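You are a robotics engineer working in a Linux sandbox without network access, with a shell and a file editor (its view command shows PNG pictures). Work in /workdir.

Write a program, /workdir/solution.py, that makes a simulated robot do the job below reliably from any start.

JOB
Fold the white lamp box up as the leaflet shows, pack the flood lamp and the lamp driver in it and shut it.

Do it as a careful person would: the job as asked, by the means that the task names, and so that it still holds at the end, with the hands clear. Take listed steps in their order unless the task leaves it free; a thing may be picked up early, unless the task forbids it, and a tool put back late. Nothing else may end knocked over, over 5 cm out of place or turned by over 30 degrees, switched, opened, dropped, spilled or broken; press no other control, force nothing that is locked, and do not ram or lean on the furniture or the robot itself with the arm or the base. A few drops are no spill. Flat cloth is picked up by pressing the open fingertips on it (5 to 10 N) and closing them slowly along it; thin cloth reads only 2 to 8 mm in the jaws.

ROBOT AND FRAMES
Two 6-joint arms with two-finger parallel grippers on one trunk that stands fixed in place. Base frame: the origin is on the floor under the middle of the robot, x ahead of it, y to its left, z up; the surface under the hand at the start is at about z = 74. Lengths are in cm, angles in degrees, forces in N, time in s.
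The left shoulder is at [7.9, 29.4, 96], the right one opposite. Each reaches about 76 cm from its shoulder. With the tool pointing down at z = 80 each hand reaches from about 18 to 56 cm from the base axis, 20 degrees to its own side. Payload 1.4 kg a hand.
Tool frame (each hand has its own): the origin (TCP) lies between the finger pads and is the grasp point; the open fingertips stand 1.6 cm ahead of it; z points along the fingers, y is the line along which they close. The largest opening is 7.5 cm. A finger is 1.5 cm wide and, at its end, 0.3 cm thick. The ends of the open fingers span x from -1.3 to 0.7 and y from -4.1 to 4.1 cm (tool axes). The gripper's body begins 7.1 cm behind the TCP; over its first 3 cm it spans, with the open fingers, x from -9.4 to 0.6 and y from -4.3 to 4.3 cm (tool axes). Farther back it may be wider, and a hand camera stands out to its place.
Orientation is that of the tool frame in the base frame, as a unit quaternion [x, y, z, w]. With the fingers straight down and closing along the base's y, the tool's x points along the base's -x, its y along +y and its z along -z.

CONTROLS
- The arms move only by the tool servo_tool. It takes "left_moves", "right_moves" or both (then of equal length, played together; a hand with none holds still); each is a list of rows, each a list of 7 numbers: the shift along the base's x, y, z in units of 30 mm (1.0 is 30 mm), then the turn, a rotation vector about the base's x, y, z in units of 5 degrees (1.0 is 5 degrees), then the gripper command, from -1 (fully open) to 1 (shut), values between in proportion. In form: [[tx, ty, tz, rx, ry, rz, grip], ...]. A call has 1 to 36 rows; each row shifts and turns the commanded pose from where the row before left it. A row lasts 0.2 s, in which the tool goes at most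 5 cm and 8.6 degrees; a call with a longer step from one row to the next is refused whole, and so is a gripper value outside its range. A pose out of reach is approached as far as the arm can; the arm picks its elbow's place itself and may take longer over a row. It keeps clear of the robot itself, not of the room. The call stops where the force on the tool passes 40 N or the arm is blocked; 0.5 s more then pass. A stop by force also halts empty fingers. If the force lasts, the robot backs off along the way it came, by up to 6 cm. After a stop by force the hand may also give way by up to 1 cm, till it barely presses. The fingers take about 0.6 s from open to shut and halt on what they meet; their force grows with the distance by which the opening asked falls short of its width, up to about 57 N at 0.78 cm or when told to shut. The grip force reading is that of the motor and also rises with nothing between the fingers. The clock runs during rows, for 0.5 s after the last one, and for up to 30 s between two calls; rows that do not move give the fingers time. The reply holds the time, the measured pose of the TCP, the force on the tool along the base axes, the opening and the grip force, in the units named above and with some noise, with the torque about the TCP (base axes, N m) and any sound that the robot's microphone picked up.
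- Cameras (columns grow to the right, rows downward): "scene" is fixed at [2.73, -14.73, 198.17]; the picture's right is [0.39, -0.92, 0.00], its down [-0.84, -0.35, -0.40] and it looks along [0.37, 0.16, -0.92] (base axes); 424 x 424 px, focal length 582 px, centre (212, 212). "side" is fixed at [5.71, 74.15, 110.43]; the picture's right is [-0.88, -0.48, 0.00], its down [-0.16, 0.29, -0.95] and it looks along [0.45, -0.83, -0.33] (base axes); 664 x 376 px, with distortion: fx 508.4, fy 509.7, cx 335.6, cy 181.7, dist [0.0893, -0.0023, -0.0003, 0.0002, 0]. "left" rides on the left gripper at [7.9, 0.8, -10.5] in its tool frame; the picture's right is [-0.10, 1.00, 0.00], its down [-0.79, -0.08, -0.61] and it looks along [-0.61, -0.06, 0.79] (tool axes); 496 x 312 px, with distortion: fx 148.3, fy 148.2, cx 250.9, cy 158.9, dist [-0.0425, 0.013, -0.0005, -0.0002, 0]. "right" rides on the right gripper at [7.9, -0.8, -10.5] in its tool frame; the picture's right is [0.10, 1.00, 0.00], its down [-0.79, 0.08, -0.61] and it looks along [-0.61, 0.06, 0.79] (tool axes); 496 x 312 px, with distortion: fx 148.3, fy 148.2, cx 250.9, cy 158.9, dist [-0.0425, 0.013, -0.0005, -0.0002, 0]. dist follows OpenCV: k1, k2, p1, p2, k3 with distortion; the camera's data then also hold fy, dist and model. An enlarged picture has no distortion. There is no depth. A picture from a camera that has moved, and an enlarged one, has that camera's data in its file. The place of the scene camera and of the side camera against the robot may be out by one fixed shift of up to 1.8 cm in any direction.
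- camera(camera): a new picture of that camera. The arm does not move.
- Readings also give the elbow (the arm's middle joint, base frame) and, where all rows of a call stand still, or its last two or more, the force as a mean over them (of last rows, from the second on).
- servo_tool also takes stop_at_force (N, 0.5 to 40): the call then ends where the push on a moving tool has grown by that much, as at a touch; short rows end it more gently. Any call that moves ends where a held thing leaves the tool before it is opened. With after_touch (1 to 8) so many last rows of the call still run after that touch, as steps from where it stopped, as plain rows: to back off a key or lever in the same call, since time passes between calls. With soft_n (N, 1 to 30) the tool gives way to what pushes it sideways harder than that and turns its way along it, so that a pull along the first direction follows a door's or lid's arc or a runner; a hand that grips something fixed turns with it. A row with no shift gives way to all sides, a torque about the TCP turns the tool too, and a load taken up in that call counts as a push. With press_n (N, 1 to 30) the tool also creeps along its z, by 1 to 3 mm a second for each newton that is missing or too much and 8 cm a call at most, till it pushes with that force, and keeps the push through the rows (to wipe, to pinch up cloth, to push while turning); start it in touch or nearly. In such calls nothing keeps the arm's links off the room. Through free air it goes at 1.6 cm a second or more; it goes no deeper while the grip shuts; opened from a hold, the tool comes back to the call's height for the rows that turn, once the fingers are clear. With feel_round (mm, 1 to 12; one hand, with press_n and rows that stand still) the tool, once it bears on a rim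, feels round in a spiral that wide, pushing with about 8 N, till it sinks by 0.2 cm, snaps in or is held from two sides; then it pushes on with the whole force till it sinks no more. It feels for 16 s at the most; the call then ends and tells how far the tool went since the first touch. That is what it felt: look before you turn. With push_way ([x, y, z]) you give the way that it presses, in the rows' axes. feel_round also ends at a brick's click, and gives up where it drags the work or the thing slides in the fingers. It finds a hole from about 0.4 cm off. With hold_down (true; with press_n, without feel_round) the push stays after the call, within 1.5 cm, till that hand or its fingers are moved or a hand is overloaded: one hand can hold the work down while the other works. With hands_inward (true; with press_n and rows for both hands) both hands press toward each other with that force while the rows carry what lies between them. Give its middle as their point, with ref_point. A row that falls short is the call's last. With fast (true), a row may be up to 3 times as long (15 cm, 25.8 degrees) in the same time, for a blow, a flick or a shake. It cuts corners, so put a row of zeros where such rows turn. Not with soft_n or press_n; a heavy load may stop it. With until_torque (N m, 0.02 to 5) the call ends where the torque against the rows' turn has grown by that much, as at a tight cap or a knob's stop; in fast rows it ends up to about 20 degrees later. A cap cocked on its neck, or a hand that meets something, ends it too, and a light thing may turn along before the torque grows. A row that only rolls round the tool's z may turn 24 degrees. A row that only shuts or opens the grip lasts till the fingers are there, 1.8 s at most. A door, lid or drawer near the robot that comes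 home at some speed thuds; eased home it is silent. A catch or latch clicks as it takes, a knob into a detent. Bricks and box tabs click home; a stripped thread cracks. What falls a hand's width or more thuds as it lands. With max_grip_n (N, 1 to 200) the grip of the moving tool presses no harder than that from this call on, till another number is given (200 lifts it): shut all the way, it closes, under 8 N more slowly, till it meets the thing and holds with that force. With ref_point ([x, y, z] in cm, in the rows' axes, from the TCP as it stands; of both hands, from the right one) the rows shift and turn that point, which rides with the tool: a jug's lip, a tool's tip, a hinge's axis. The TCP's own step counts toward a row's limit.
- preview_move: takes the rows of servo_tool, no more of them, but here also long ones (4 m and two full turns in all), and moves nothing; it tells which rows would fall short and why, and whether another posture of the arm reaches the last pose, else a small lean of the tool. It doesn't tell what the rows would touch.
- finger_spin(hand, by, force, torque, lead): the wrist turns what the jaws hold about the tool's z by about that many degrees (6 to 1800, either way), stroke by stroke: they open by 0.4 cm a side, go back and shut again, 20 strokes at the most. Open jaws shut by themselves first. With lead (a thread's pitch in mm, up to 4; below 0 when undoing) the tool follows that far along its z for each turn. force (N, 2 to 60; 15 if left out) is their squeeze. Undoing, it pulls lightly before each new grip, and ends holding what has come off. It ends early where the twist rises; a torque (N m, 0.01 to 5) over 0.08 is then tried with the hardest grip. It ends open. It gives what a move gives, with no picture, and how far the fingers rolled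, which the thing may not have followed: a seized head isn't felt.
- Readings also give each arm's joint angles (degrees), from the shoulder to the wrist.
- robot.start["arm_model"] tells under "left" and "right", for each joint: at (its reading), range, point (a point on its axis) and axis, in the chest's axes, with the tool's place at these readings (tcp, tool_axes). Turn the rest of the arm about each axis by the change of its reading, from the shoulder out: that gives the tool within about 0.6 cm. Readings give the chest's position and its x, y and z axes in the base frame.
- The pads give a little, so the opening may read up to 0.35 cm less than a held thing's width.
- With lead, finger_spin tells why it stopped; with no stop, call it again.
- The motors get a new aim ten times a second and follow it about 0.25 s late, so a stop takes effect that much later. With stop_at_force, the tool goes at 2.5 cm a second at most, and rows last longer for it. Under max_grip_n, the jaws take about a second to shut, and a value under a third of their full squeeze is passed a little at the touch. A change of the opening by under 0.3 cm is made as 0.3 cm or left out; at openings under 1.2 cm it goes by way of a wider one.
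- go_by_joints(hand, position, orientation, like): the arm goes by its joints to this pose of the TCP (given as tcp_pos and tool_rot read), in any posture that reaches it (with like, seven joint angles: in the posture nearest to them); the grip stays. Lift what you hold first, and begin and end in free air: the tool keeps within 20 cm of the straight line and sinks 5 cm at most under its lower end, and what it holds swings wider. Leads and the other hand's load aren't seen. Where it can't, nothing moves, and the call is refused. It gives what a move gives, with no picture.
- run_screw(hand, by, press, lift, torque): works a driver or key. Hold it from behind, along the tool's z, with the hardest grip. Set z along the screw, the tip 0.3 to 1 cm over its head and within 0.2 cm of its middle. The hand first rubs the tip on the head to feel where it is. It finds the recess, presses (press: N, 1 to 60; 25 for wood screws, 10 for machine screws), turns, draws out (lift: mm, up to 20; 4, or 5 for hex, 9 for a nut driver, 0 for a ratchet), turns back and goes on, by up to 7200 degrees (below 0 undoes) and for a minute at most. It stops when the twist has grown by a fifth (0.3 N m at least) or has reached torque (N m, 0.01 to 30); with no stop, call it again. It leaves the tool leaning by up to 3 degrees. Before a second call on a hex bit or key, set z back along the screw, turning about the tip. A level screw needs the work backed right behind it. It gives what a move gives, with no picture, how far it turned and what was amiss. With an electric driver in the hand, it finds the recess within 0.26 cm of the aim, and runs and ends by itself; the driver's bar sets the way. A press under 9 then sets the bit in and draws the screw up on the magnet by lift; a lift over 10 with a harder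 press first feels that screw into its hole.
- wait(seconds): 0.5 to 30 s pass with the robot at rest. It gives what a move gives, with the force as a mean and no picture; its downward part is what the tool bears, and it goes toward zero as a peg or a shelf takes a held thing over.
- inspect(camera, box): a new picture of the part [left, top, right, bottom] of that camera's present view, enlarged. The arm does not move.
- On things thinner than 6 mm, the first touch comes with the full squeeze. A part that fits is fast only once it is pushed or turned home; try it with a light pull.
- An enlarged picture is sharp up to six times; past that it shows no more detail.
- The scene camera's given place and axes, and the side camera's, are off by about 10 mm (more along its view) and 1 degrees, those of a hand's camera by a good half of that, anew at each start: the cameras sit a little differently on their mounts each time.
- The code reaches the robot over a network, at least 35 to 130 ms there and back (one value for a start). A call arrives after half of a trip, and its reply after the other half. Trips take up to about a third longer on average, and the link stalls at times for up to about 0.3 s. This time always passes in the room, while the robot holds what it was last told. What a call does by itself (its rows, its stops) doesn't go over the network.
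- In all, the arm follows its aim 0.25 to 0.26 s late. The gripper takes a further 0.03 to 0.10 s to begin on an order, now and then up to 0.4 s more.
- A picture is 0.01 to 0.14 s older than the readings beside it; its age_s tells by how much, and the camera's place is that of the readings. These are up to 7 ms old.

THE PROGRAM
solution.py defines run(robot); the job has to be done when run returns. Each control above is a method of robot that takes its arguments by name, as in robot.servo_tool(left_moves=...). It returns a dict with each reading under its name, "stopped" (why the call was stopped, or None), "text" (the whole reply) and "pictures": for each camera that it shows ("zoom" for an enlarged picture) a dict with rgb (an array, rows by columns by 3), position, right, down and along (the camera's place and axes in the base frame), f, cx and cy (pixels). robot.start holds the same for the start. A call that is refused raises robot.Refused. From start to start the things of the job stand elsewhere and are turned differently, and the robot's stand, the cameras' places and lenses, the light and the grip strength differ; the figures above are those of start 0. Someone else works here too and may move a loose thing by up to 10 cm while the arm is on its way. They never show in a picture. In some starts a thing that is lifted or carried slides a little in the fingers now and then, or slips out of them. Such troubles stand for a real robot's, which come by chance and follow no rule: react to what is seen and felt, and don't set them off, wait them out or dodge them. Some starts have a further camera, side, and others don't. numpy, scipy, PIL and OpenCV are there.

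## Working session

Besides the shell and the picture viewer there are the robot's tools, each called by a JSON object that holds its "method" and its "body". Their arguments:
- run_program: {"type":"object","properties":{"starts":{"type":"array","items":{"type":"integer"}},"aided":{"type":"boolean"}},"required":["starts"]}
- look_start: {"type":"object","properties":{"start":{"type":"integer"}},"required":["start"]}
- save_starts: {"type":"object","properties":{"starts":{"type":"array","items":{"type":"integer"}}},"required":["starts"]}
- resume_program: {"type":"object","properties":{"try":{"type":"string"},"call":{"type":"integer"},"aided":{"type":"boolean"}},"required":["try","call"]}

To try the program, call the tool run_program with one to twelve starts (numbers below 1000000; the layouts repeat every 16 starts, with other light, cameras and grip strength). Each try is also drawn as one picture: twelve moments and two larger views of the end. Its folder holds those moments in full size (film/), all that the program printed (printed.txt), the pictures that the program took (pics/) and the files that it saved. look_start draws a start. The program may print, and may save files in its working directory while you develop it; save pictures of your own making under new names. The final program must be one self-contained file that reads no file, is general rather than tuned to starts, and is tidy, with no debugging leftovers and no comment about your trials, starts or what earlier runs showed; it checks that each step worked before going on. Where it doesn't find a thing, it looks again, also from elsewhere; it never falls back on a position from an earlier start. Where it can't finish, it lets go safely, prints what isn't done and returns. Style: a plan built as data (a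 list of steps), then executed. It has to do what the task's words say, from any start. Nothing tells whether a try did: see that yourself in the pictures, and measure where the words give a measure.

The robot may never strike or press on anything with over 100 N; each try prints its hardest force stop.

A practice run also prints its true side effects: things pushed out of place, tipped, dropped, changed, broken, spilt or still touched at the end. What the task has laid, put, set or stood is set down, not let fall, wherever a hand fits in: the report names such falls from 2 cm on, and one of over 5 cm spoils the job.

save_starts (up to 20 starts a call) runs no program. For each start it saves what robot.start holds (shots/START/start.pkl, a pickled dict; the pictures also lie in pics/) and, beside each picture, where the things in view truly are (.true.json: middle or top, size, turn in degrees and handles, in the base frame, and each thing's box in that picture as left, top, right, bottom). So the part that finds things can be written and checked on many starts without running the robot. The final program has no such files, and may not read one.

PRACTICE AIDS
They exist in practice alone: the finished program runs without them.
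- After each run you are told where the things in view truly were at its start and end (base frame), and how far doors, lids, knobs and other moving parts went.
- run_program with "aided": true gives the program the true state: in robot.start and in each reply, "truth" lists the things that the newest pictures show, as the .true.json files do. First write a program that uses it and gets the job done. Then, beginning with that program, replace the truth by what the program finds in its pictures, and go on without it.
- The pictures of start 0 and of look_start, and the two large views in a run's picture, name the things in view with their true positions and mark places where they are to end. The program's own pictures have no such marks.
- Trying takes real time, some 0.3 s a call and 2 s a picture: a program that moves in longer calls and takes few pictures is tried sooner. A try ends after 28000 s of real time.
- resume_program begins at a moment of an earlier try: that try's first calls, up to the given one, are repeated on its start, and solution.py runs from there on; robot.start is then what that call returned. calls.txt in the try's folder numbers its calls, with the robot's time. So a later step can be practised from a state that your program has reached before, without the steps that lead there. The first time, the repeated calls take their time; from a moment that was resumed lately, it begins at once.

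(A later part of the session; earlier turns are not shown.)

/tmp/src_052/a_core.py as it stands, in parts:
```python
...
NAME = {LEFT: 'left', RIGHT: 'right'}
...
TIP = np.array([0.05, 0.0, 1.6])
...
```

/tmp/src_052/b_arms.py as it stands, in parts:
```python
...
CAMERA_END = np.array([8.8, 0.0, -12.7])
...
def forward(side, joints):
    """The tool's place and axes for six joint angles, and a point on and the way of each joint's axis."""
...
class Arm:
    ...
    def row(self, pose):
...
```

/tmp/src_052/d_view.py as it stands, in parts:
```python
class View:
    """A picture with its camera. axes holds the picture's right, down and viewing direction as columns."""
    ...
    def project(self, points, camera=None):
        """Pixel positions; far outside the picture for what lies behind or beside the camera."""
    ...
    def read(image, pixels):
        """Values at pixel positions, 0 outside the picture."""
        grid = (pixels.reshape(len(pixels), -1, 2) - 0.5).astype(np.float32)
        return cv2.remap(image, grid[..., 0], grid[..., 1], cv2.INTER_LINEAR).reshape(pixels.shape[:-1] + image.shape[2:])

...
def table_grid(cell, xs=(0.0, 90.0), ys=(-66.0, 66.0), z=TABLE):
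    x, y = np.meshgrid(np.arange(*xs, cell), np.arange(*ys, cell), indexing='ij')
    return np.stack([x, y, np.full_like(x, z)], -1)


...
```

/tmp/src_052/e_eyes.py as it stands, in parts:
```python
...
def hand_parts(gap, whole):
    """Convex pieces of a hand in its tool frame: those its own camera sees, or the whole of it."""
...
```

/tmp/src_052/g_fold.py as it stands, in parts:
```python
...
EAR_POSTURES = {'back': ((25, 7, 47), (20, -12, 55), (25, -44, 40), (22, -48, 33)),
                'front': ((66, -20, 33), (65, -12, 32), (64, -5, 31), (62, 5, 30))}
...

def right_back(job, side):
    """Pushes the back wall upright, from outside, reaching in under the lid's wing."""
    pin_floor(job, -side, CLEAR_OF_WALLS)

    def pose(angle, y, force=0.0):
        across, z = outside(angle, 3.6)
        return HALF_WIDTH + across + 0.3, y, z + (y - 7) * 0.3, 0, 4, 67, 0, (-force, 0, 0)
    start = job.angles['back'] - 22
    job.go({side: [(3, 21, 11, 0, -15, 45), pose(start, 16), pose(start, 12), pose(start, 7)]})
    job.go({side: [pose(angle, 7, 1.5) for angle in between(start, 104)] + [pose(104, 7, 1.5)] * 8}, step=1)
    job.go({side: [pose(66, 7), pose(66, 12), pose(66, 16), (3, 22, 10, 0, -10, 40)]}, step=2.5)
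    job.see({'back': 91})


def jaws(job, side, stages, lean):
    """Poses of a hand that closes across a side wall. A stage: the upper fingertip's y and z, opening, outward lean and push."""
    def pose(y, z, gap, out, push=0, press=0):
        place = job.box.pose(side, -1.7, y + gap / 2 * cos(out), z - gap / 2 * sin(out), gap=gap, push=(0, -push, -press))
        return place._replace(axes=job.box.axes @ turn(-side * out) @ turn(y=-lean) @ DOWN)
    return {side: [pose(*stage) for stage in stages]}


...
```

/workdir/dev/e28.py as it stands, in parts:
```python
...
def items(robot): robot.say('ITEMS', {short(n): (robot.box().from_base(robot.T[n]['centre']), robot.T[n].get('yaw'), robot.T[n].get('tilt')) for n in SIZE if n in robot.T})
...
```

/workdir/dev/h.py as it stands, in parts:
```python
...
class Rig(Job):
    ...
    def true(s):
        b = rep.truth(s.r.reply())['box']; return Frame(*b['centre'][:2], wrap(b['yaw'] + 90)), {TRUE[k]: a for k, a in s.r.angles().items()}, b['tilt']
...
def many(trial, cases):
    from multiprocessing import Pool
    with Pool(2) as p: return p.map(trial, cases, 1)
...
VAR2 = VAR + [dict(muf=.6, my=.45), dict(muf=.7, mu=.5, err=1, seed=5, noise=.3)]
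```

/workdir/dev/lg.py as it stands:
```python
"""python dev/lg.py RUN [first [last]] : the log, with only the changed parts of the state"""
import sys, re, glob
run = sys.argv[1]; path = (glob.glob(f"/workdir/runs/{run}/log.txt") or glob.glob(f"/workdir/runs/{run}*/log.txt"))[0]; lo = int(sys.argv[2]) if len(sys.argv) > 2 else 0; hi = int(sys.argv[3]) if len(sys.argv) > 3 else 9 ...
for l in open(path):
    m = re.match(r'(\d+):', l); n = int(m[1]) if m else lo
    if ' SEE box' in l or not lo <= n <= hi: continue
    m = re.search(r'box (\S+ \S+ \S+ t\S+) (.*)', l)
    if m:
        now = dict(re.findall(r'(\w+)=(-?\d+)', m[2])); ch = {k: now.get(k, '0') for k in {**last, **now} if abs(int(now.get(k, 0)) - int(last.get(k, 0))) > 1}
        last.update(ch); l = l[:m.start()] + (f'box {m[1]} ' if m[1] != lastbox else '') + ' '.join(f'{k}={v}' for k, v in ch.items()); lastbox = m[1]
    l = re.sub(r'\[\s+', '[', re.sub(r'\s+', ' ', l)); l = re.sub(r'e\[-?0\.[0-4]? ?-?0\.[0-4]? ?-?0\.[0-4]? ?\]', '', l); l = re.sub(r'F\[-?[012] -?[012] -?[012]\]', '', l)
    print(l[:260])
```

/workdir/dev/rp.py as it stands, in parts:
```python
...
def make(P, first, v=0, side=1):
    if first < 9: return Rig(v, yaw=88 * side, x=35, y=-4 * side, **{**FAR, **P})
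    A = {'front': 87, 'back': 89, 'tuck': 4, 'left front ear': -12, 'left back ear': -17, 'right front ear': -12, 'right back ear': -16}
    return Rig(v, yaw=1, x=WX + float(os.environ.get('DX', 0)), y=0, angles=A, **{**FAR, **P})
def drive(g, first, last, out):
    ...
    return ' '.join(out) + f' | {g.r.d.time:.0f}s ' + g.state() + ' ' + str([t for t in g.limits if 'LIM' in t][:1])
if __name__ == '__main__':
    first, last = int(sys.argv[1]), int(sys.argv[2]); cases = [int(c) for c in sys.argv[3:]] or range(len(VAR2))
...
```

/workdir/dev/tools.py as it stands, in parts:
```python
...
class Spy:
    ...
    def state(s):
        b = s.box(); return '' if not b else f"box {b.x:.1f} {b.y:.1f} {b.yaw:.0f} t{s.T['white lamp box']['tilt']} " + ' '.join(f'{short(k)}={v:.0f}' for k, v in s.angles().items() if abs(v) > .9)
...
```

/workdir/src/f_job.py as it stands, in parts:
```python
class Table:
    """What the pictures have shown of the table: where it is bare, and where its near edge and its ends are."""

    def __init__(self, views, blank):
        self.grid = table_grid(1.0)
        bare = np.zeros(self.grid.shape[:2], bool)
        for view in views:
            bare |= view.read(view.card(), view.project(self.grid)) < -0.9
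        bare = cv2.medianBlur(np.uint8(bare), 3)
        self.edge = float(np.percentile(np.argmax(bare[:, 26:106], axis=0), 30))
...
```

```bash
cd /workdir && cat > /tmp/j.py <<'E'
import sys, glob, pickle, numpy as np
for p in sorted(glob.glob('/workdir/src/*.py')): exec(compile(open(p).read(), p, 'exec'))
np.set_printoptions(precision=1, suppress=True, linewidth=220)
def load(run):
    out=[]
    with open(f'/workdir/runs/{run}/joints.pkl','rb') as f:
        while True:
            try: out.append(pickle.load(f))
            except EOFError: return out
for a in sys.argv[1:]:
    run, lo, hi = a.split(':')
    for n, s, wanted, lead, joints, push, force, ok, gap in load(run):
        if int(lo) <= n <= int(hi):
            place, axes, pts, _ = forward(s, joints)
            print(run, n, NAME[s], 'J', joints, 'tip', place + axes @ TIP, 'elbow', pts[2], 'cuff', pts[3], 'wrist', pts[4], 'cam', place + axes @ CAMERA_END, ok)
E
python /tmp/j.py 052_start88:119:124 052_start90:111:113 052_start92:129:131 052_start89:105:118; sed -n 118,123p runs/052_start88/calls.txt | cut -c1-200; cat runs/052_start88/printed.txt; ls runs/052_start88/film
```

```text
052_start88 121 left J [ 34.6  32.5 122.9  -0.6  85.9  33.7] tip [36.3  4.6 73.9] elbow [ 19.3  20.8 118.3] cuff [32.2 11.9 98.5] wrist [34.8 10.1 91.8] cam [23.6  8.7 84.1] True
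052_start88 121 right J [ 1.3 64.1 68.  50.8 43.  24. ] tip [ 48.7 -14.5  77.3] elbow [ 31.7 -29.4 107.5] cuff [ 53.9 -28.9  95.6] wrist [ 53.6 -29.   88.2] cam [ 41.5 -22.7  90. ] False
052_start88 123 right J [ 26.9  37.5 138.9 -56.5  85.5  50.4] tip [45.  -4.8 77.8] elbow [ 22.1 -21.8 116.9] cuff [ 28.8 -18.4  92.9] wrist [ 34.6 -15.5  89.2] cam [28.6 -6.9 80.3] True
052_start88 124 right J [  2.3  28.9 133.9 -22.7  48.5  40.1] tip [ 42.8 -14.3  80.6] elbow [ 20.8 -29.4 119.1] cuff [ 33.7 -28.9  97.5] wrist [ 38.5 -28.7  91.8] cam [ 28.7 -20.1  87.4] True
052_start90 112 left J [ 36.5  32.6 122.1  -2.8  89.   37.1] tip [37.2  3.2 74.4] elbow [ 19.   20.3 118.2] cuff [31.8 10.9 98.6] wrist [34.6  8.8 92.1] cam [23.8  6.8 83.8] True
052_start90 112 right J [ 2.7 72.9 53.5 58.8 44.3 24.5] tip [ 50.1 -13.6  75.7] elbow [ 33.2 -28.7 103.8] cuff [ 56.5 -27.7  94.1] wrist [ 55.8 -27.7  86.7] cam [ 43.7 -21.6  88.9] False
052_start90 113 right J [ 24.7  39.2 137.9 -59.9  80.5  52.9] tip [45.8 -4.6 78.7] elbow [ 23.  -22.2 116.5] cuff [ 29.6 -19.2  92.3] wrist [ 35.6 -16.4  89. ] cam [29.4 -7.1 80.9] True
052_start92 130 left J [ 36.8  34.5 118.7  -1.   90.8  40.1] tip [38.3  2.6 74.3] elbow [ 19.6  19.8 117.8] cuff [32.7 10.  98.6] wrist [35.4  7.9 92.1] cam [24.8  5.4 83.8] True
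052_start92 130 right J [ 0.8 72.7 52.8 59.8 43.6 22.4] tip [ 50.6 -15.   76.2] elbow [ 33.2 -29.6 103.8] cuff [ 56.6 -29.3  94.5] wrist [ 55.9 -29.3  87.1] cam [ 43.8 -23.2  89.2] False
052_start92 131 right J [ 22.7  39.6 137.7 -60.9  80.5  50.9] tip [46.8 -6.  78.6] elbow [ 23.4 -22.7 116.3] cuff [ 29.9 -20.   92.2] wrist [ 36.1 -17.4  88.9] cam [30.3 -8.2 80.5] True
052_start89 105 right J [ 25.8  38.7 138.  -59.4  83.6  49.6] tip [45.9 -4.8 78.4] elbow [ 22.7 -21.9 116.6] cuff [ 29.3 -18.7  92.5] wrist [ 35.2 -15.9  89.1] cam [29.4 -7.1 80.2] True
052_start89 106 right J [  1.4  30.4 132.2 -25.5  46.8  38.5] tip [ 44.3 -14.6  81. ] elbow [ 21.4 -29.6 118.8] cuff [ 34.4 -29.3  97.2] wrist [ 39.4 -29.2  91.7] cam [ 29.8 -20.7  86.7] True
052_start89 109 right J [ 18.3  26.2 154.2 -35.7  65.7  87.8] tip [32.9 -9.  76.9] elbow [ 19.  -25.7 119.7] cuff [ 24.5 -23.9  95.1] wrist [ 28.6 -22.6  89.1] cam [ 22.9 -10.1  90.3] True
052_start89 110 right J [ 21.   37.2 116.4  18.5  57.1  81.6] tip [35.1 -4.3 77.5] elbow [ 22.8 -23.6 117. ] cuff [ 37.9 -17.7  97.8] wrist [ 38.9 -17.4  90.4] cam [31.9 -6.  93.9] True
052_start89 111 right J [  5.2  22.4 131.4  10.9  58.6  71. ] tip [ 37.1 -14.1  80.7] elbow [ 18.  -28.9 120.4] cuff [ 34.2 -27.4 101.1] wrist [ 36.1 -27.3  94. ] cam [ 30.  -15.1  95.8] True
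052_start89 114 left J [  2.1   0.4 126.7  26.9  71.    8.5] tip [37.9 22.3 88.5] elbow [  8.2  29.9 122.4] cuff [ 31.3  29.1 112.4] wrist [ 34.6  29.  105.7] cam [24.1 26.2 97.3] True
052_start89 115 left J [ 35.6  26.7 116.2  11.   76.7 -44.5] tip [39.5  4.6 79.1] elbow [ 17.3  21.9 119.6] cuff [ 33.2  10.5 103.7] wrist [35.8  8.6 97. ] cam [35.8 18.6 87.6] True
052_start89 115 right J [  6.2  -3.4 130.9  22.7  73.4   8.1] tip [ 37.2 -20.8  88.6] elbow [  6.5 -30.  122.4] cuff [ 29.4 -27.5 112.2] wrist [ 33.1 -27.1 105.8] cam [ 23.1 -25.2  96.5] True
052_start89 116 left J [ 35.   33.  117.8   2.3  76.  -45.9] tip [40.1  4.5 75.2] elbow [ 19.4  20.6 118.1] cuff [33.5 10.7 99.7] wrist [36.2  8.8 93.1] cam [36.5 18.6 83.5] True
052_start89 117 left J [ 35.   34.7 118.    1.5  76.3 -45.9] tip [39.8  4.8 74.1] elbow [ 20.   20.2 117.7] cuff [33.5 10.7 98.7] wrist [36.2  8.9 92. ] cam [36.3 18.8 82.6] True
118 252.8 s camera
119 252.9 s camera
120 256.8 s servo_tool
121 257.8 s servo_tool
122 265.6 s servo_tool
123 266.4 s servo_tool
00_0s.png
01_22s.png
02_55s.png
03_86s.png
04_115s.png
05_148s.png
06_199s.png
07_250s.png
08_316s.png
09_414s.png
10_515s.png
11_634s.png
```

View /workdir/runs/052_start88/film.png

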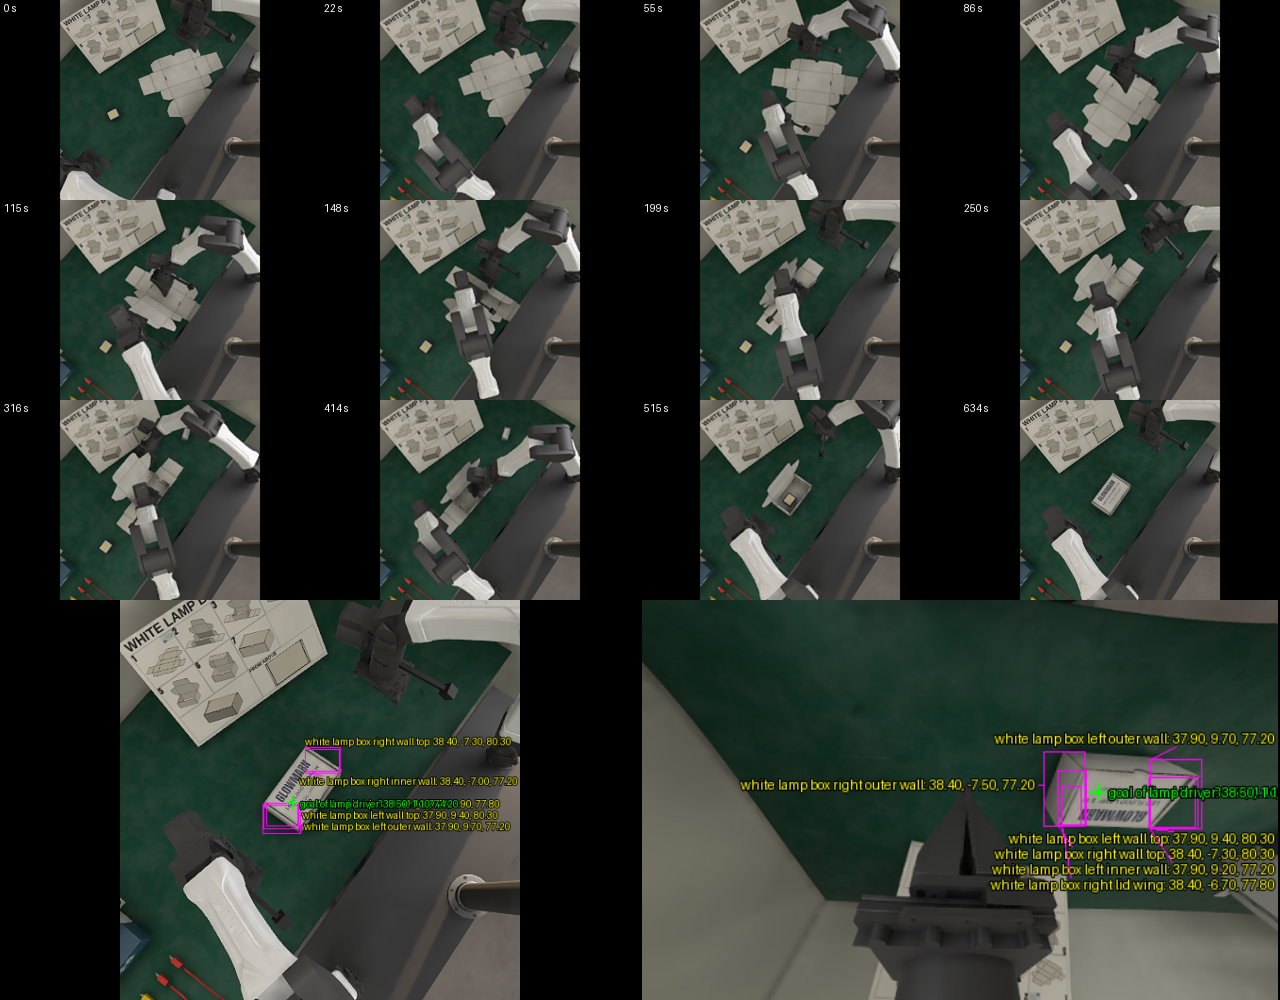

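```bash
cd /workdir && ls runs/052_start88/pics | head -20; ls runs/052_start90/pics | head -8; ls runs/052_start92/pics | head -8; python - <<'E'
import cv2, numpy as np, glob
ims=[]
for r in ('052_start88','052_start90','052_start92'):
    fs=sorted(glob.glob(f'/workdir/runs/{r}/film/*.png')); print(fs[7], cv2.imread(fs[7]).shape)
    ims.append(cv2.imread(fs[7]))
cv2.imwrite('/workdir/pics/m.png', np.hstack(ims))
E
```

```text
000_left.json
000_left.png
000_right.json
000_right.png
000_scene.json
000_scene.png
000_side.json
000_side.png
002_left.json
002_left.png
003_right.json
003_right.png
005_left.json
005_left.png
006_right.json
006_right.png
009_left.json
009_left.png
010_right.json
010_right.png
000_left.json
000_left.png
000_right.json
000_right.png
000_scene.json
000_scene.png
000_side.json
000_side.png
000_left.json
000_left.png
000_right.json
000_right.png
000_scene.json
000_scene.png
000_side.json
000_side.png
/workdir/runs/052_start88/film/07_250s.png (400, 640, 3)
/workdir/runs/052_start90/film/07_273s.png (400, 640, 3)
/workdir/runs/052_start92/film/07_243s.png (400, 640, 3)
```

View /workdir/pics/m.png

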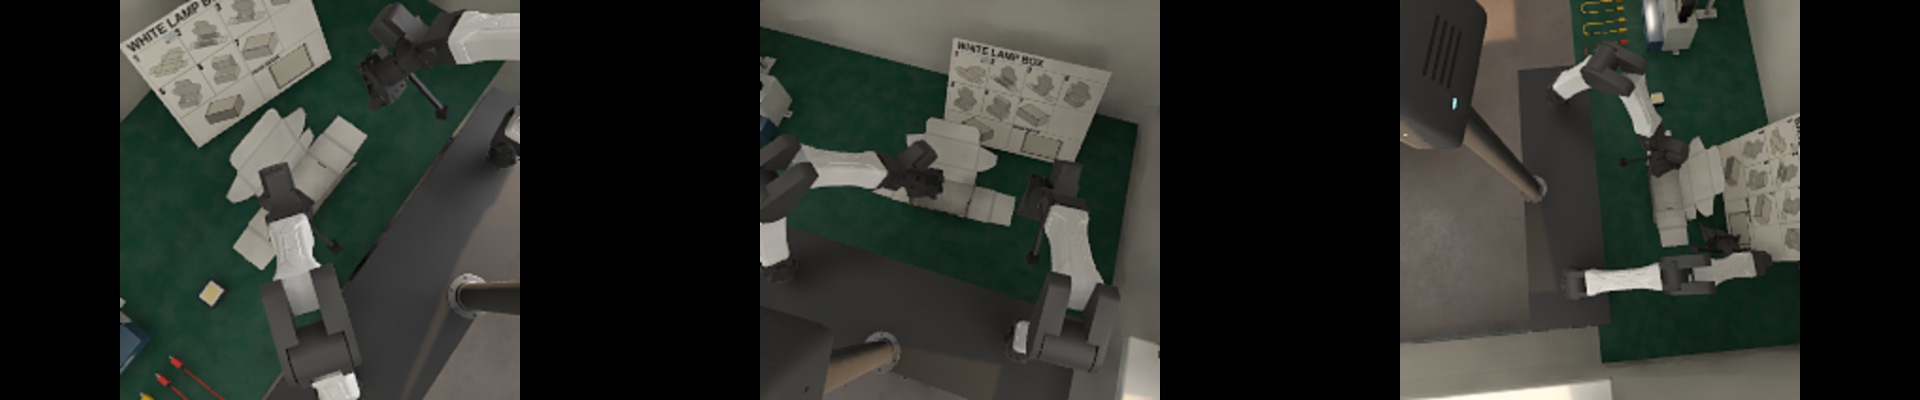

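```bash
cd /workdir && ls shots | head -50 | tr '\n' ' '; python - <<'E'
import json,glob
d=json.load(open(sorted(glob.glob('/workdir/shots/1000/pics/*scene*.true.json'))[0]))
t=d['things'] if isinstance(d,dict) else d
print([x['name'] for x in t]); print([x for x in t if 'leaf' in x['name']])
E
grep -rn -i "leaflet" dev/*.py | head
```

```text
0 1 10 1000 1001 1002 1003 1004 1005 1006 1007 1008 1009 1010 1011 1012 1013 1014 1015 1016 1017 1018 1019 1020 1021 1022 1023 1024 1025 1026 1027 1028 1029 1030 1031 1032 1033 1034 1035 1036 1037 1038 1039 11 12 13 14 15 2 3 ['white lamp box', 'flood lamp', 'white lamp box inside', 'lamp driver', 'white lamp box left front ear', 'red plug', 'white lamp box left wall top', 'white lamp box left outer wall', 'white lamp box left inner wall', 'red lead', 'white lamp box front wall', 'red plug', 'white lamp box left back ear', 'white lamp box back wall', 'white lamp box right front ear', 'white lamp box right outer wall']
[]
```

```bash
cd /workdir && cat > /tmp/lf.py <<'E'
import sys, glob, pickle, numpy as np
for p in sorted(glob.glob('/workdir/src/*.py')): exec(compile(open(p).read(), p, 'exec'))
ims=[]
for s in range(16):
    st=pickle.load(open(f'/workdir/shots/{s}/start.pkl','rb')); row=[]
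    grid=table_grid(0.4,(20,90),(-66,40))
    for cam in ('scene','right'):
        v=View(st['pictures'][cam]); im=v.read(v.rgb, v.project(grid))[::-1,::-1]
        im=np.clip(im*200/np.percentile(im,97),0,255).astype(np.uint8).copy()
        for x in (50,60,70): cv2.line(im,(0,int((90-x)/.4)),(300,int((90-x)/.4)),(255,0,0),1)
        for y in (20,0,-20,-40): cv2.line(im,(int((40-y)/.4),0),(int((40-y)/.4),200),(255,255,0),1)
        cv2.putText(im,str(s),(3,15),0,.6,(255,0,255),2); row.append(im)
    ims.append(np.hstack(row))
ims+= [0*ims[0]]*2
cv2.imwrite('/workdir/pics/m.png', np.vstack([np.hstack(ims[k:k+3]) for k in range(0,18,3)])[...,::-1])
E
python /tmp/lf.py
```

```text
(no output)
```

View /workdir/pics/m.png

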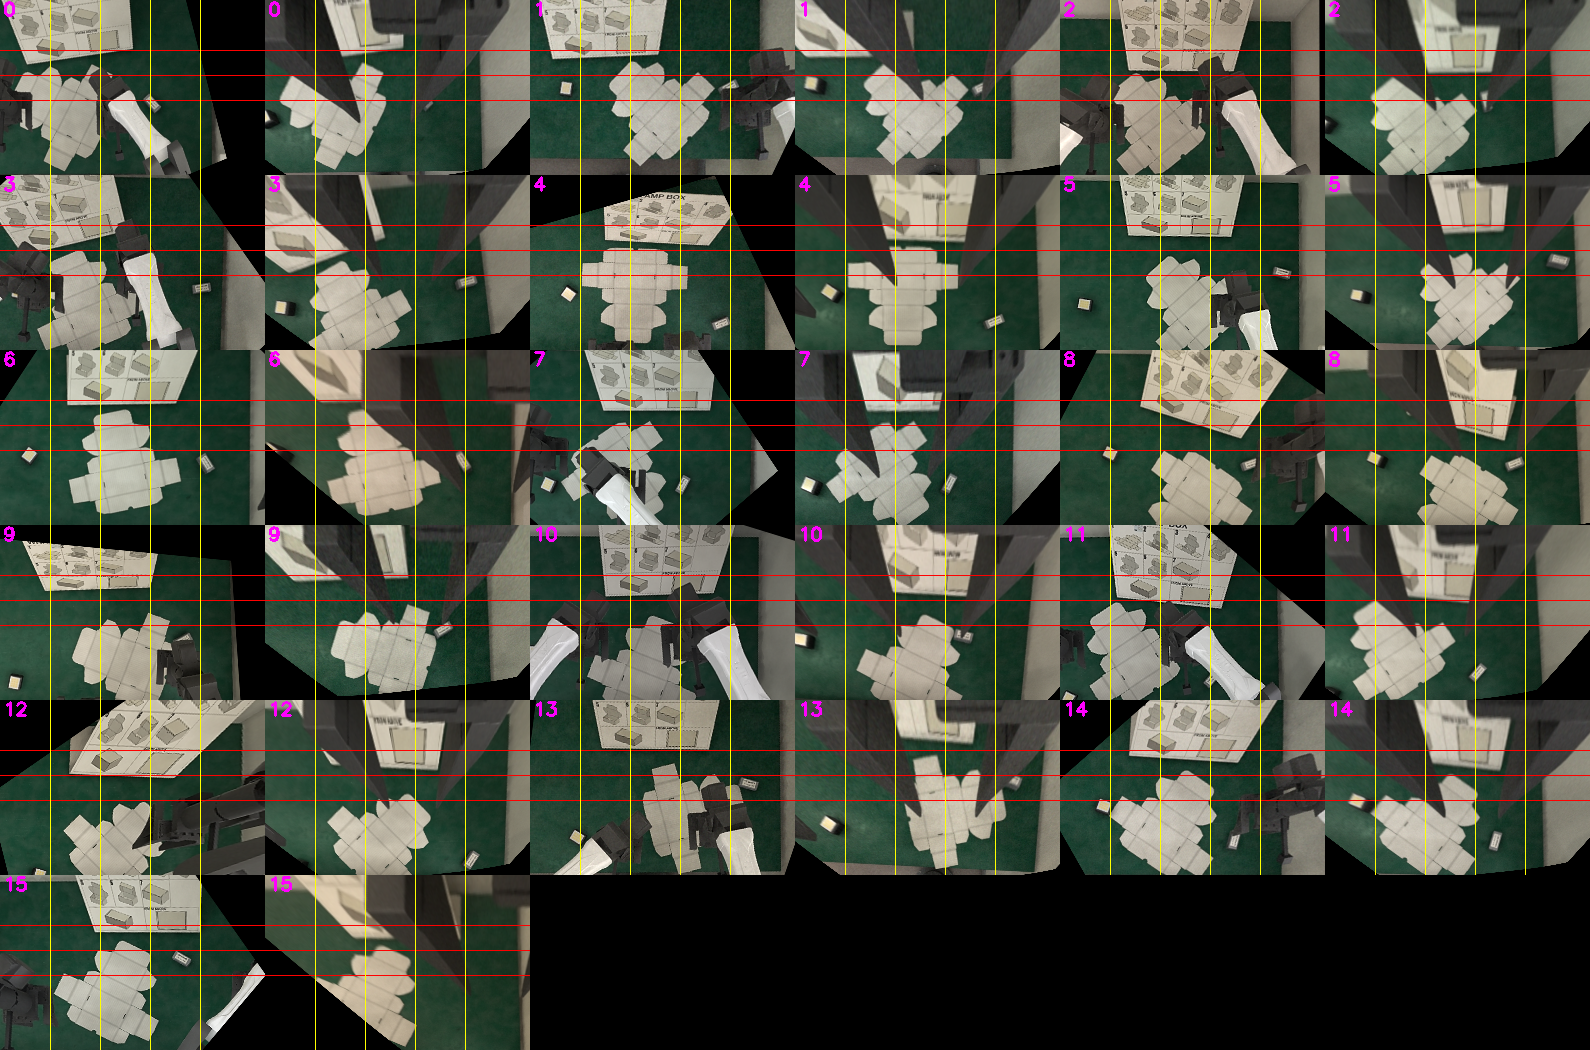

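```bash
cd /workdir && cat > /tmp/far.py <<'E'
import sys, glob, pickle, re, numpy as np, collections
exec(open('/tmp/j.py').read().split('for a in sys.argv')[0])
# per step: the farthest x of cuff, wrist and hand over the logged ends of moves
res=collections.defaultdict(list)
for d in sorted(glob.glob('/workdir/runs/052_*')):
    steps=[(int(l.split(':')[0]), l.split(' DO ')[1].strip()) for l in open(d+'/log.txt') if ' DO ' in l]
    for n, s, wanted, lead, joints, push, force, ok, gap in load(d.split('/')[-1]):
        title=[t for m,t in steps if m<n][-1]
        place, axes, pts, _ = forward(s, joints); hand=np.vstack(hand_parts(gap,True))@axes.T+place
        k=np.argmax(hand[:,0]); res[title,NAME[s]].append((max(pts[3,0],pts[4,0]), pts[4,1], pts[4,2], *hand[k]))
for k,v in sorted(res.items(), key=lambda kv:int(kv[0][0].split()[0])):
    v=np.array(v); a=v[np.argmax(v[:,0])]; b=v[np.argmax(v[:,3])]
    if a[0]>46 or b[3]>52: print(f'{k[0][:40]:42s}{k[1]:6s} wrist', a[:3], 'hand', b[3:])
E
python /tmp/far.py
```

```text
1 set the lamp driver aside               right  wrist [ 57.  -39.3  91. ] hand [ 63.6 -39.1  87.6]
2 set the flood lamp aside                left   wrist [55.  33.2 90.5] hand [64.3 23.4 93.1]
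3 lay the flat box crosswise              left   wrist [56.1 11.7 96.5] hand [64.6 11.2 86.3]
3 lay the flat box crosswise              right  wrist [ 57.2 -15.8  94.7] hand [ 65.1 -14.9  84.1]
4 lift the end of the lid                 left   wrist [49.8 34.7 94.8] hand [53.3 27.  90.3]
5 raise the back wall                     left   wrist [50.1 33.5 89.3] hand [53.2 24.8 87.2]
6 raise the front wall                    right  wrist [ 46.9 -13.6  92.1] hand [52.7 -6.8 91.3]
7 fold the front and back walls up        left   wrist [ 46.9  22.6 104.2] hand [51.9 16.7 97.6]
9 fold the left back ear in               left   wrist [54.8 23.7 87.1] hand [60.5 18.3 82.6]
11 fold the right back ear in             right  wrist [ 56.6 -29.3  87.1] hand [ 62.4 -22.4  83.3]
14 set the back wall upright              right  wrist [ 54.2 -23.9  83.6] hand [ 59.3 -16.7  84.9]
27 pack the flood lamp                    left   wrist [ 48.1  29.4 100. ] hand [58.9 34.2 84.1]
29 fold the left wing in                  right  wrist [ 48.3 -32.   94.8] hand [ 50.1 -12.1  95.2]
29 fold the left wing in                  left   wrist [51.7 31.6 93.6] hand [54.2 25.7 86.9]
30 fold the tuck flap                     left   wrist [ 50.7  16.5 105.4] hand [56.9  9.7 95.9]
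31 fold the right wing in                 right  wrist [ 50.1 -31.4  93.6] hand [ 52.7 -17.4  86.1]
32 shut the lid                           right  wrist [ 51.6 -14.5  99.7] hand [57.6 -8.  90.2]
```

```bash
cd /workdir && python dev/lg.py 052_start87 15 62 | cut -c1-220; python dev/lg.py 052_start85 15 36 | cut -c1-220
```

```text
15:10s blank (43.1,8.3,-142.9) true (43.9,7.1,-144.0) edge 17.0 goal (34.0,4.0,-88.0) 7 {'ld': ('(34.7,-20.0,-23.9)', [35.1, -21.2, 74.9]), 'fl': ('(33.6,31.6,-21.2)', [33.9, 31.2, 75.2])} 
15:10s DO 1 set the lamp driver aside 
16:14s r[24.3 17.1 9. ]e[-0.6 -0.1 -0. ] l[-0.4 -19.3 16.2] box 43.9 7.1 -144 t0 
19:16s r[24.3 17.8 3.9]e[-0.7 -0.4 -0.1] 
20:17s r[23.5 18. 1. ] 
21:21s TEXT stopped in row 9 (right hand): the held thing left the tool; the commanded pose is now the measured one 
21:21s r[23.8 18.1 2.6] 
22:23s r[23.2 18.3 10.3]e[0.6 0.2 0.3] 
22:23s DO 1 set the lamp driver aside 
25:27s r[23.7 17.7 9. ] l[-0.7 -19.1 16. ] 
28:29s r[24. 18. 3.8]e[-0.7 -0.4 -0.2] 
29:30s r[23.3 18.2 1. ] 
30:33s r[23.3 18.3 2.8] 
31:35s r[26.8 31.7 2.8] 
32:36s r[26.9 31.4 2.8] 
33:37s r[26.6 31.7 0.9] 
34:40s r[26.8 31.4 3.9] 
35:40s r[27.3 31. 10.7]e[1. 0. 0.7] 
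35:40s DO 2 set the flood lamp aside 
36:43s l[-5.8 -24.9 8.9]e[-0.9 0.1 -0.1] r[28.3 18.8 16.1] 
39:44s l[-5.7 -25.5 3.8]e[-0.7 -0. -0.2] 
40:45s l[-6.5 -25. 1. ] 
41:49s l[-6.1 -25.1 2.6] 
42:50s l[-13.1 -21.1 2.7] 
43:51s l[-12.9 -21.3 2.6]e[-0.5 -0. -0.2] 
44:52s l[-13.4 -20.9 0.8] 
45:55s l[-12.8 -21.4 3.7] 
46:56s l[-12.2 -22.1 10.6]e[0.5 0.3 0.6] 
46:56s DO 3 lay the flat box crosswise 
47:59s TEXT stopped in row 9 (left hand): the force on the tool passed its limit at 40 N (the readings are from after the stop); the commanded pose is now the measured one 
47:59s l[-12.7 0.4 2.9]F[-3 1 0] r[23.4 9.3 1. ] 
48:62s l[-11.6 -1.5 -1.1]e[-1.8 0.5 -1.1]F[1 0 16] r[23.5 9.6 -0.5]e[-0.3 -0.6 -0.5]F[0 0 9] 
49:66s l[-7.3 -1. -1.7]e[-3.3 -1.2 -1.7]F[4 2 4] r[20.8 8.2 -0.2]e[0.9 0.2 -0.2]F[-3 -6 4] box 44.2 7.1 -145 t0 
50:72s l[1.9 -6.7 0. ]e[4. -2.2 0. ]F[1 1 4] r[16. 17.1 -0.4]e[-1.8 2.3 -0.4]F[0 0 6] box 42.3 7.0 -139 t0 
51:74s l[1.5 -8.6 7.2]e[-0.7 0. -0.9] r[16.8 18.4 7.9] 
54:77s l[3.8 -7.6 12.2] r[20. 13. 12.2] 
56:77s DO 3 lay the flat box crosswise 
57:80s l[-12.7 -0.1 0.7] r[23.4 9.3 0.8] 
58:82s l[-12.7 0. -0.5]e[0. -0. -0.5]F[0 -1 10] r[22.9 9.6 -0.3]F[1 0 11] 
59:86s l[-10.7 0.7 -0.1]e[0.5 -0.5 -0.1]F[6 5 4] r[20.8 8.4 -0.2]e[1. 0.1 -0.2]F[-4 -6 7] 
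60:92s l[-0.1 -9.7 0. ]e[1.1 0.8 0. ]F[-1 6 3] r[18.4 17.1 -0.2]e[-3.1 0.6 -0.2]F[-1 -4 7] box 34.2 3.4 -98 t0 
61:94s l[-1.3 -11.2 8.2] r[19.3 18.8 8. ] 
62:95s l[1.7 -6.6 12. ] r[20. 12. 12.3]e[-0.5 -0.2 0.3] 
15:11s blank (38.9,-17.1,44.4) true (37.8,-17.8,43.0) edge 23.0 goal (35.0,-4.0,88.0) 8 {'fl': ('(41.6,30.6,80.9)', [41.4, 29.4, 75.2]), 'ld': ('(56.1,-48.5,73.0)', [54.8, -50.3, 74.9])} 
15:11s DO 1 set the lamp driver aside 
16:16s r[-9.9 -34.3 8.9]F[-4 0 -1] l[23.7 34.4 16.1] box 37.8 -17.8 43 t0 
19:18s r[-10.4 -35.4 3.2]e[-0.5 0.2 -0.8] 
20:19s r[-10.1 -35.8 1.2]F[-1 1 3] 
21:22s r[-10. -35.8 2.5] 
22:24s TEXT right hand out of reach, approached as far as the arm can: row 7 (row 7: joint 4 at its end (1 is at the shoulder); short by 0.5 cm and 4.0 degrees) 
23:25s TEXT right hand out of reach, approached as far as the arm can: row 1 (row 1: joint 4 at its end (1 is at the shoulder); short by 1.2 cm and 7.0 degrees) 
24:26s TEXT right hand out of reach, approached as far as the arm can: row 1 (row 1: joint 4 at its end (1 is at the shoulder); short by 1.7 cm and 10.0 degrees) 
25:28s r[-11.6 -19.4 1.7]e[0.2 -0.1 -1. ] 
26:28s r[-11.5 -19.6 2.3]e[0.5 -0.1 -0.5] 
27:30s r[-11.7 -19.4 1.3]e[0.2 -0.1 0.5]F[-2 0 5] 
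28:32s TEXT right hand out of reach, approached as far as the arm can: row 7 (row 7: joint 4 at its end (1 is at the shoulder); short by 0.9 cm and 0.0 degrees) 
29:33s r[-12.5 -18.4 4. ]e[-0.8 0. 0.2] 
30:34s TEXT right hand out of reach, approached as far as the arm can: row 1 (row 1: joint 4 at its end (1 is at the shoulder); short by 3.3 cm and 1.0 degrees) 
31:34s TEXT right hand out of reach, approached as far as the arm can: row 1 (row 1: joint 4 at its end (1 is at the shoulder); short by 4.4 cm and 1.0 degrees) 
31:34s r[-12.9 -17.9 6.4] 
31:34s DO 3 lay the flat box crosswise 
32:38s l[22.5 10. 0.4]e[-0.8 0.2 -0.6] r[-8. -14.3 1.4]e[-1. -0.2 0.4] 
33:40s l[22.8 9.5 -0.2]F[2 0 13] r[-7.4 -14.8 0.1]F[-1 -3 13] 
34:44s l[21. 8. -0.1]e[-0.7 -0.3 -0.1]F[-1 8 6] r[-5.3 -13.2 -0.2]e[0.1 0.5 -0.2]F[0 -4 2] box 37.9 -17.4 43 t0 
35:50s l[17.2 32.2 0.1]e[0.7 0.1 0.1] r[11.7 -1.4 -0.1]F[1 -3 5] box 34.6 -4.1 85 t0 
36:52s l[17.7 33.8 8.3] r[11.2 -3.5 8.8]e[-0.1 -0.2 1. ] box 34.4 -4.1 85 t0 
```

```bash
cd /workdir && export OMP_NUM_THREADS=1 && cat > /tmp/t1.py <<'E'
exec(open('/workdir/dev/rp.py').read().split("if __name__")[0])
import inspect
src=open('/workdir/src/g_fold.py').read()
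def trial2(a):
    c, ea, ba = a
    EAR_POSTURES['back'] = ((25, ea, 47),) + EAR_POSTURES['back'][1:]
    exec(src[src.index('def right_back'):src.index('def jaws')].replace('0, 4, 67', f'0, {ba}, 67'), globals())
    g = make(VAR2[c], 9); out = []; drive(g, 9, 15, out)
    return f'{a} ' + ' '.join(out) + ' | ' + g.state() + ' ' + str([t for t in g.limits if 'LIM' in t][:1])
for r in many(trial2, [(c, ea, ba) for c in (0, 1, 3, 4, 5, 6, 7, 9) for ea, ba in ((7, 4), (-8, -6), (-12, -10))]): print(r)
E
timeout 570 python /tmp/t1.py
```

```text
(0, 7, 4) 9 10 11 12 13 14 | 40.2 -0.0 1 t0 front=88 back=88 tuck=3 lfe=96 lbe=105 rfe=99 rbe=85  []
(0, -8, -6) 9 10 11 12 13 14 | 40.1 -0.1 -0 t0 front=88 back=88 tuck=3 lfe=96 lbe=103 rfe=99 rbe=85  []
(0, -12, -10) 9 10 11 12 13 14 | 40.1 -0.1 -0 t0 front=88 back=88 tuck=3 lfe=96 lbe=104 rfe=99 rbe=85  []
(1, 7, 4) 9 10 11 12 13 14 | 40.2 -0.0 0 t0 front=88 back=88 tuck=3 lfe=96 lbe=104 lw=8 rfe=99 rbe=85  []
(1, -8, -6) 9 10 11 12 13 14 | 40.1 -0.1 -0 t0 front=88 back=88 tuck=3 lfe=96 lbe=104 rfe=99 rbe=85  []
(1, -12, -10) 9 10 11 12 13 14 | 40.1 -0.1 -0 t0 front=88 back=88 tuck=3 lfe=96 lbe=104 rfe=99 rbe=85  []
(3, 7, 4) 9 10 11 12 13 14 14 14 FAILED set the back wall upright could not set the back wall upright | 40.3 0.0 1 t0 front=88 tuck=3 lfe=97 lbe=104 rfe=101 rbe=82  []
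(3, -8, -6) 9 10 11 12 13 14 14 14 FAILED set the back wall upright could not set the back wall upright | 40.8 0.2 4 t0 front=88 tuck=3 lfe=97 lbe=104 rfe=101 rbe=82  []
(3, -12, -10) 9 10 11 12 13 14 14 14 FAILED set the back wall upright could not set the back wall upright | 40.4 0.0 2 t0 front=88 tuck=3 lfe=97 lbe=104 rfe=101 rbe=83  []
(4, 7, 4) 9 10 11 12 13 14 (set the box sq) (set the box sq) 14 14 | 39.4 0.3 1 t0 front=88 back=88 tuck=3 lfe=93 lbe=106 rfe=101 rbe=86  []
(4, -8, -6) 9 10 11 12 13 14 (set the box sq) 14 | 40.9 -0.7 1 t0 front=88 back=88 tuck=3 lfe=91 lbe=106 rfe=101 rbe=85 rw=-2  []
(4, -12, -10) 9 10 11 12 13 14 (set the box sq) 14 | 40.2 -0.6 0 t0 front=88 back=88 tuck=3 lfe=93 lbe=105 rfe=101 rbe=85 rw=-2  []
(5, 7, 4) 9 10 11 12 13 (set the box sq) 14 14 | 38.5 -0.0 -1 t0 front=83 back=88 tuck=3 lfe=96 lbe=106 rfe=98 rbe=82  ['LIMIT right [-18.  -2. 162.   6.  43.  55.] wrist [ 22. -35.  94.] cam [ 17. -23.  97.]']
(5, -8, -6) 9 10 11 12 13 (set the box sq) 14 | 36.7 -0.5 2 t0 front=85 back=88 tuck=3 lfe=96 lbe=107 rfe=98 rbe=82 rw=-4  ['LIMIT right [-18.  -2. 161.   6.  43.  55.] wrist [ 22. -35.  94.] cam [ 17. -23.  97.]']
(5, -12, -10) 9 10 11 12 13 (set the box sq) 14 | 36.5 -0.3 2 t0 front=85 back=88 tuck=3 lfe=96 lbe=107 rfe=98 rbe=82 rw=-2  []
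(6, 7, 4) 9 10 11 12 13 FAILED set the front wall upright the box gets away from the hand that is to steady it | 34.9 -0.7 5 t0 front=84 back=19 lid=-2 tuck=3 lfe=99 lbe=98 rfe=97 rbe=82  []
(6, -8, -6) 9 10 11 12 13 14 | 38.1 -0.2 2 t0 front=88 back=88 tuck=3 lfe=99 lbe=98 rfe=98 rbe=83 rw=-2  []
(6, -12, -10) 9 10 11 12 13 14 | 32.8 -1.1 4 t0 front=85 back=88 tuck=3 lfe=91 lbe=98 rfe=98 rbe=84 rw=-2  []
(7, 7, 4) 9 10 11 12 13 14 | 38.2 -0.0 1 t0 front=86 back=88 tuck=3 lfe=85 lbe=106 rfe=89 rbe=83  []
(7, -8, -6) 9 10 11 12 13 14 14 | 40.1 -0.0 -0 t0 front=85 back=88 tuck=3 lfe=85 lbe=104 rfe=89 rbe=83  []
(7, -12, -10) 9 10 11 12 13 14 14 | 40.1 -0.1 -1 t0 front=85 back=88 tuck=3 lfe=85 lbe=104 rfe=89 rbe=83  []
(9, 7, 4) 9 10 11 12 13 14 | 40.1 -0.1 -1 t0 front=88 back=88 tuck=3 lfe=92 lbe=107 rfe=102 rbe=83  []
(9, -8, -6) 9 10 11 12 13 14 | 40.0 -0.1 -1 t0 front=88 back=88 tuck=3 lfe=92 lbe=107 rfe=103 rbe=83  []
(9, -12, -10) 9 10 11 12 13 14 | 40.0 -0.1 -1 t0 front=88 back=88 tuck=3 lfe=92 lbe=107 rfe=103 rbe=83  []
```

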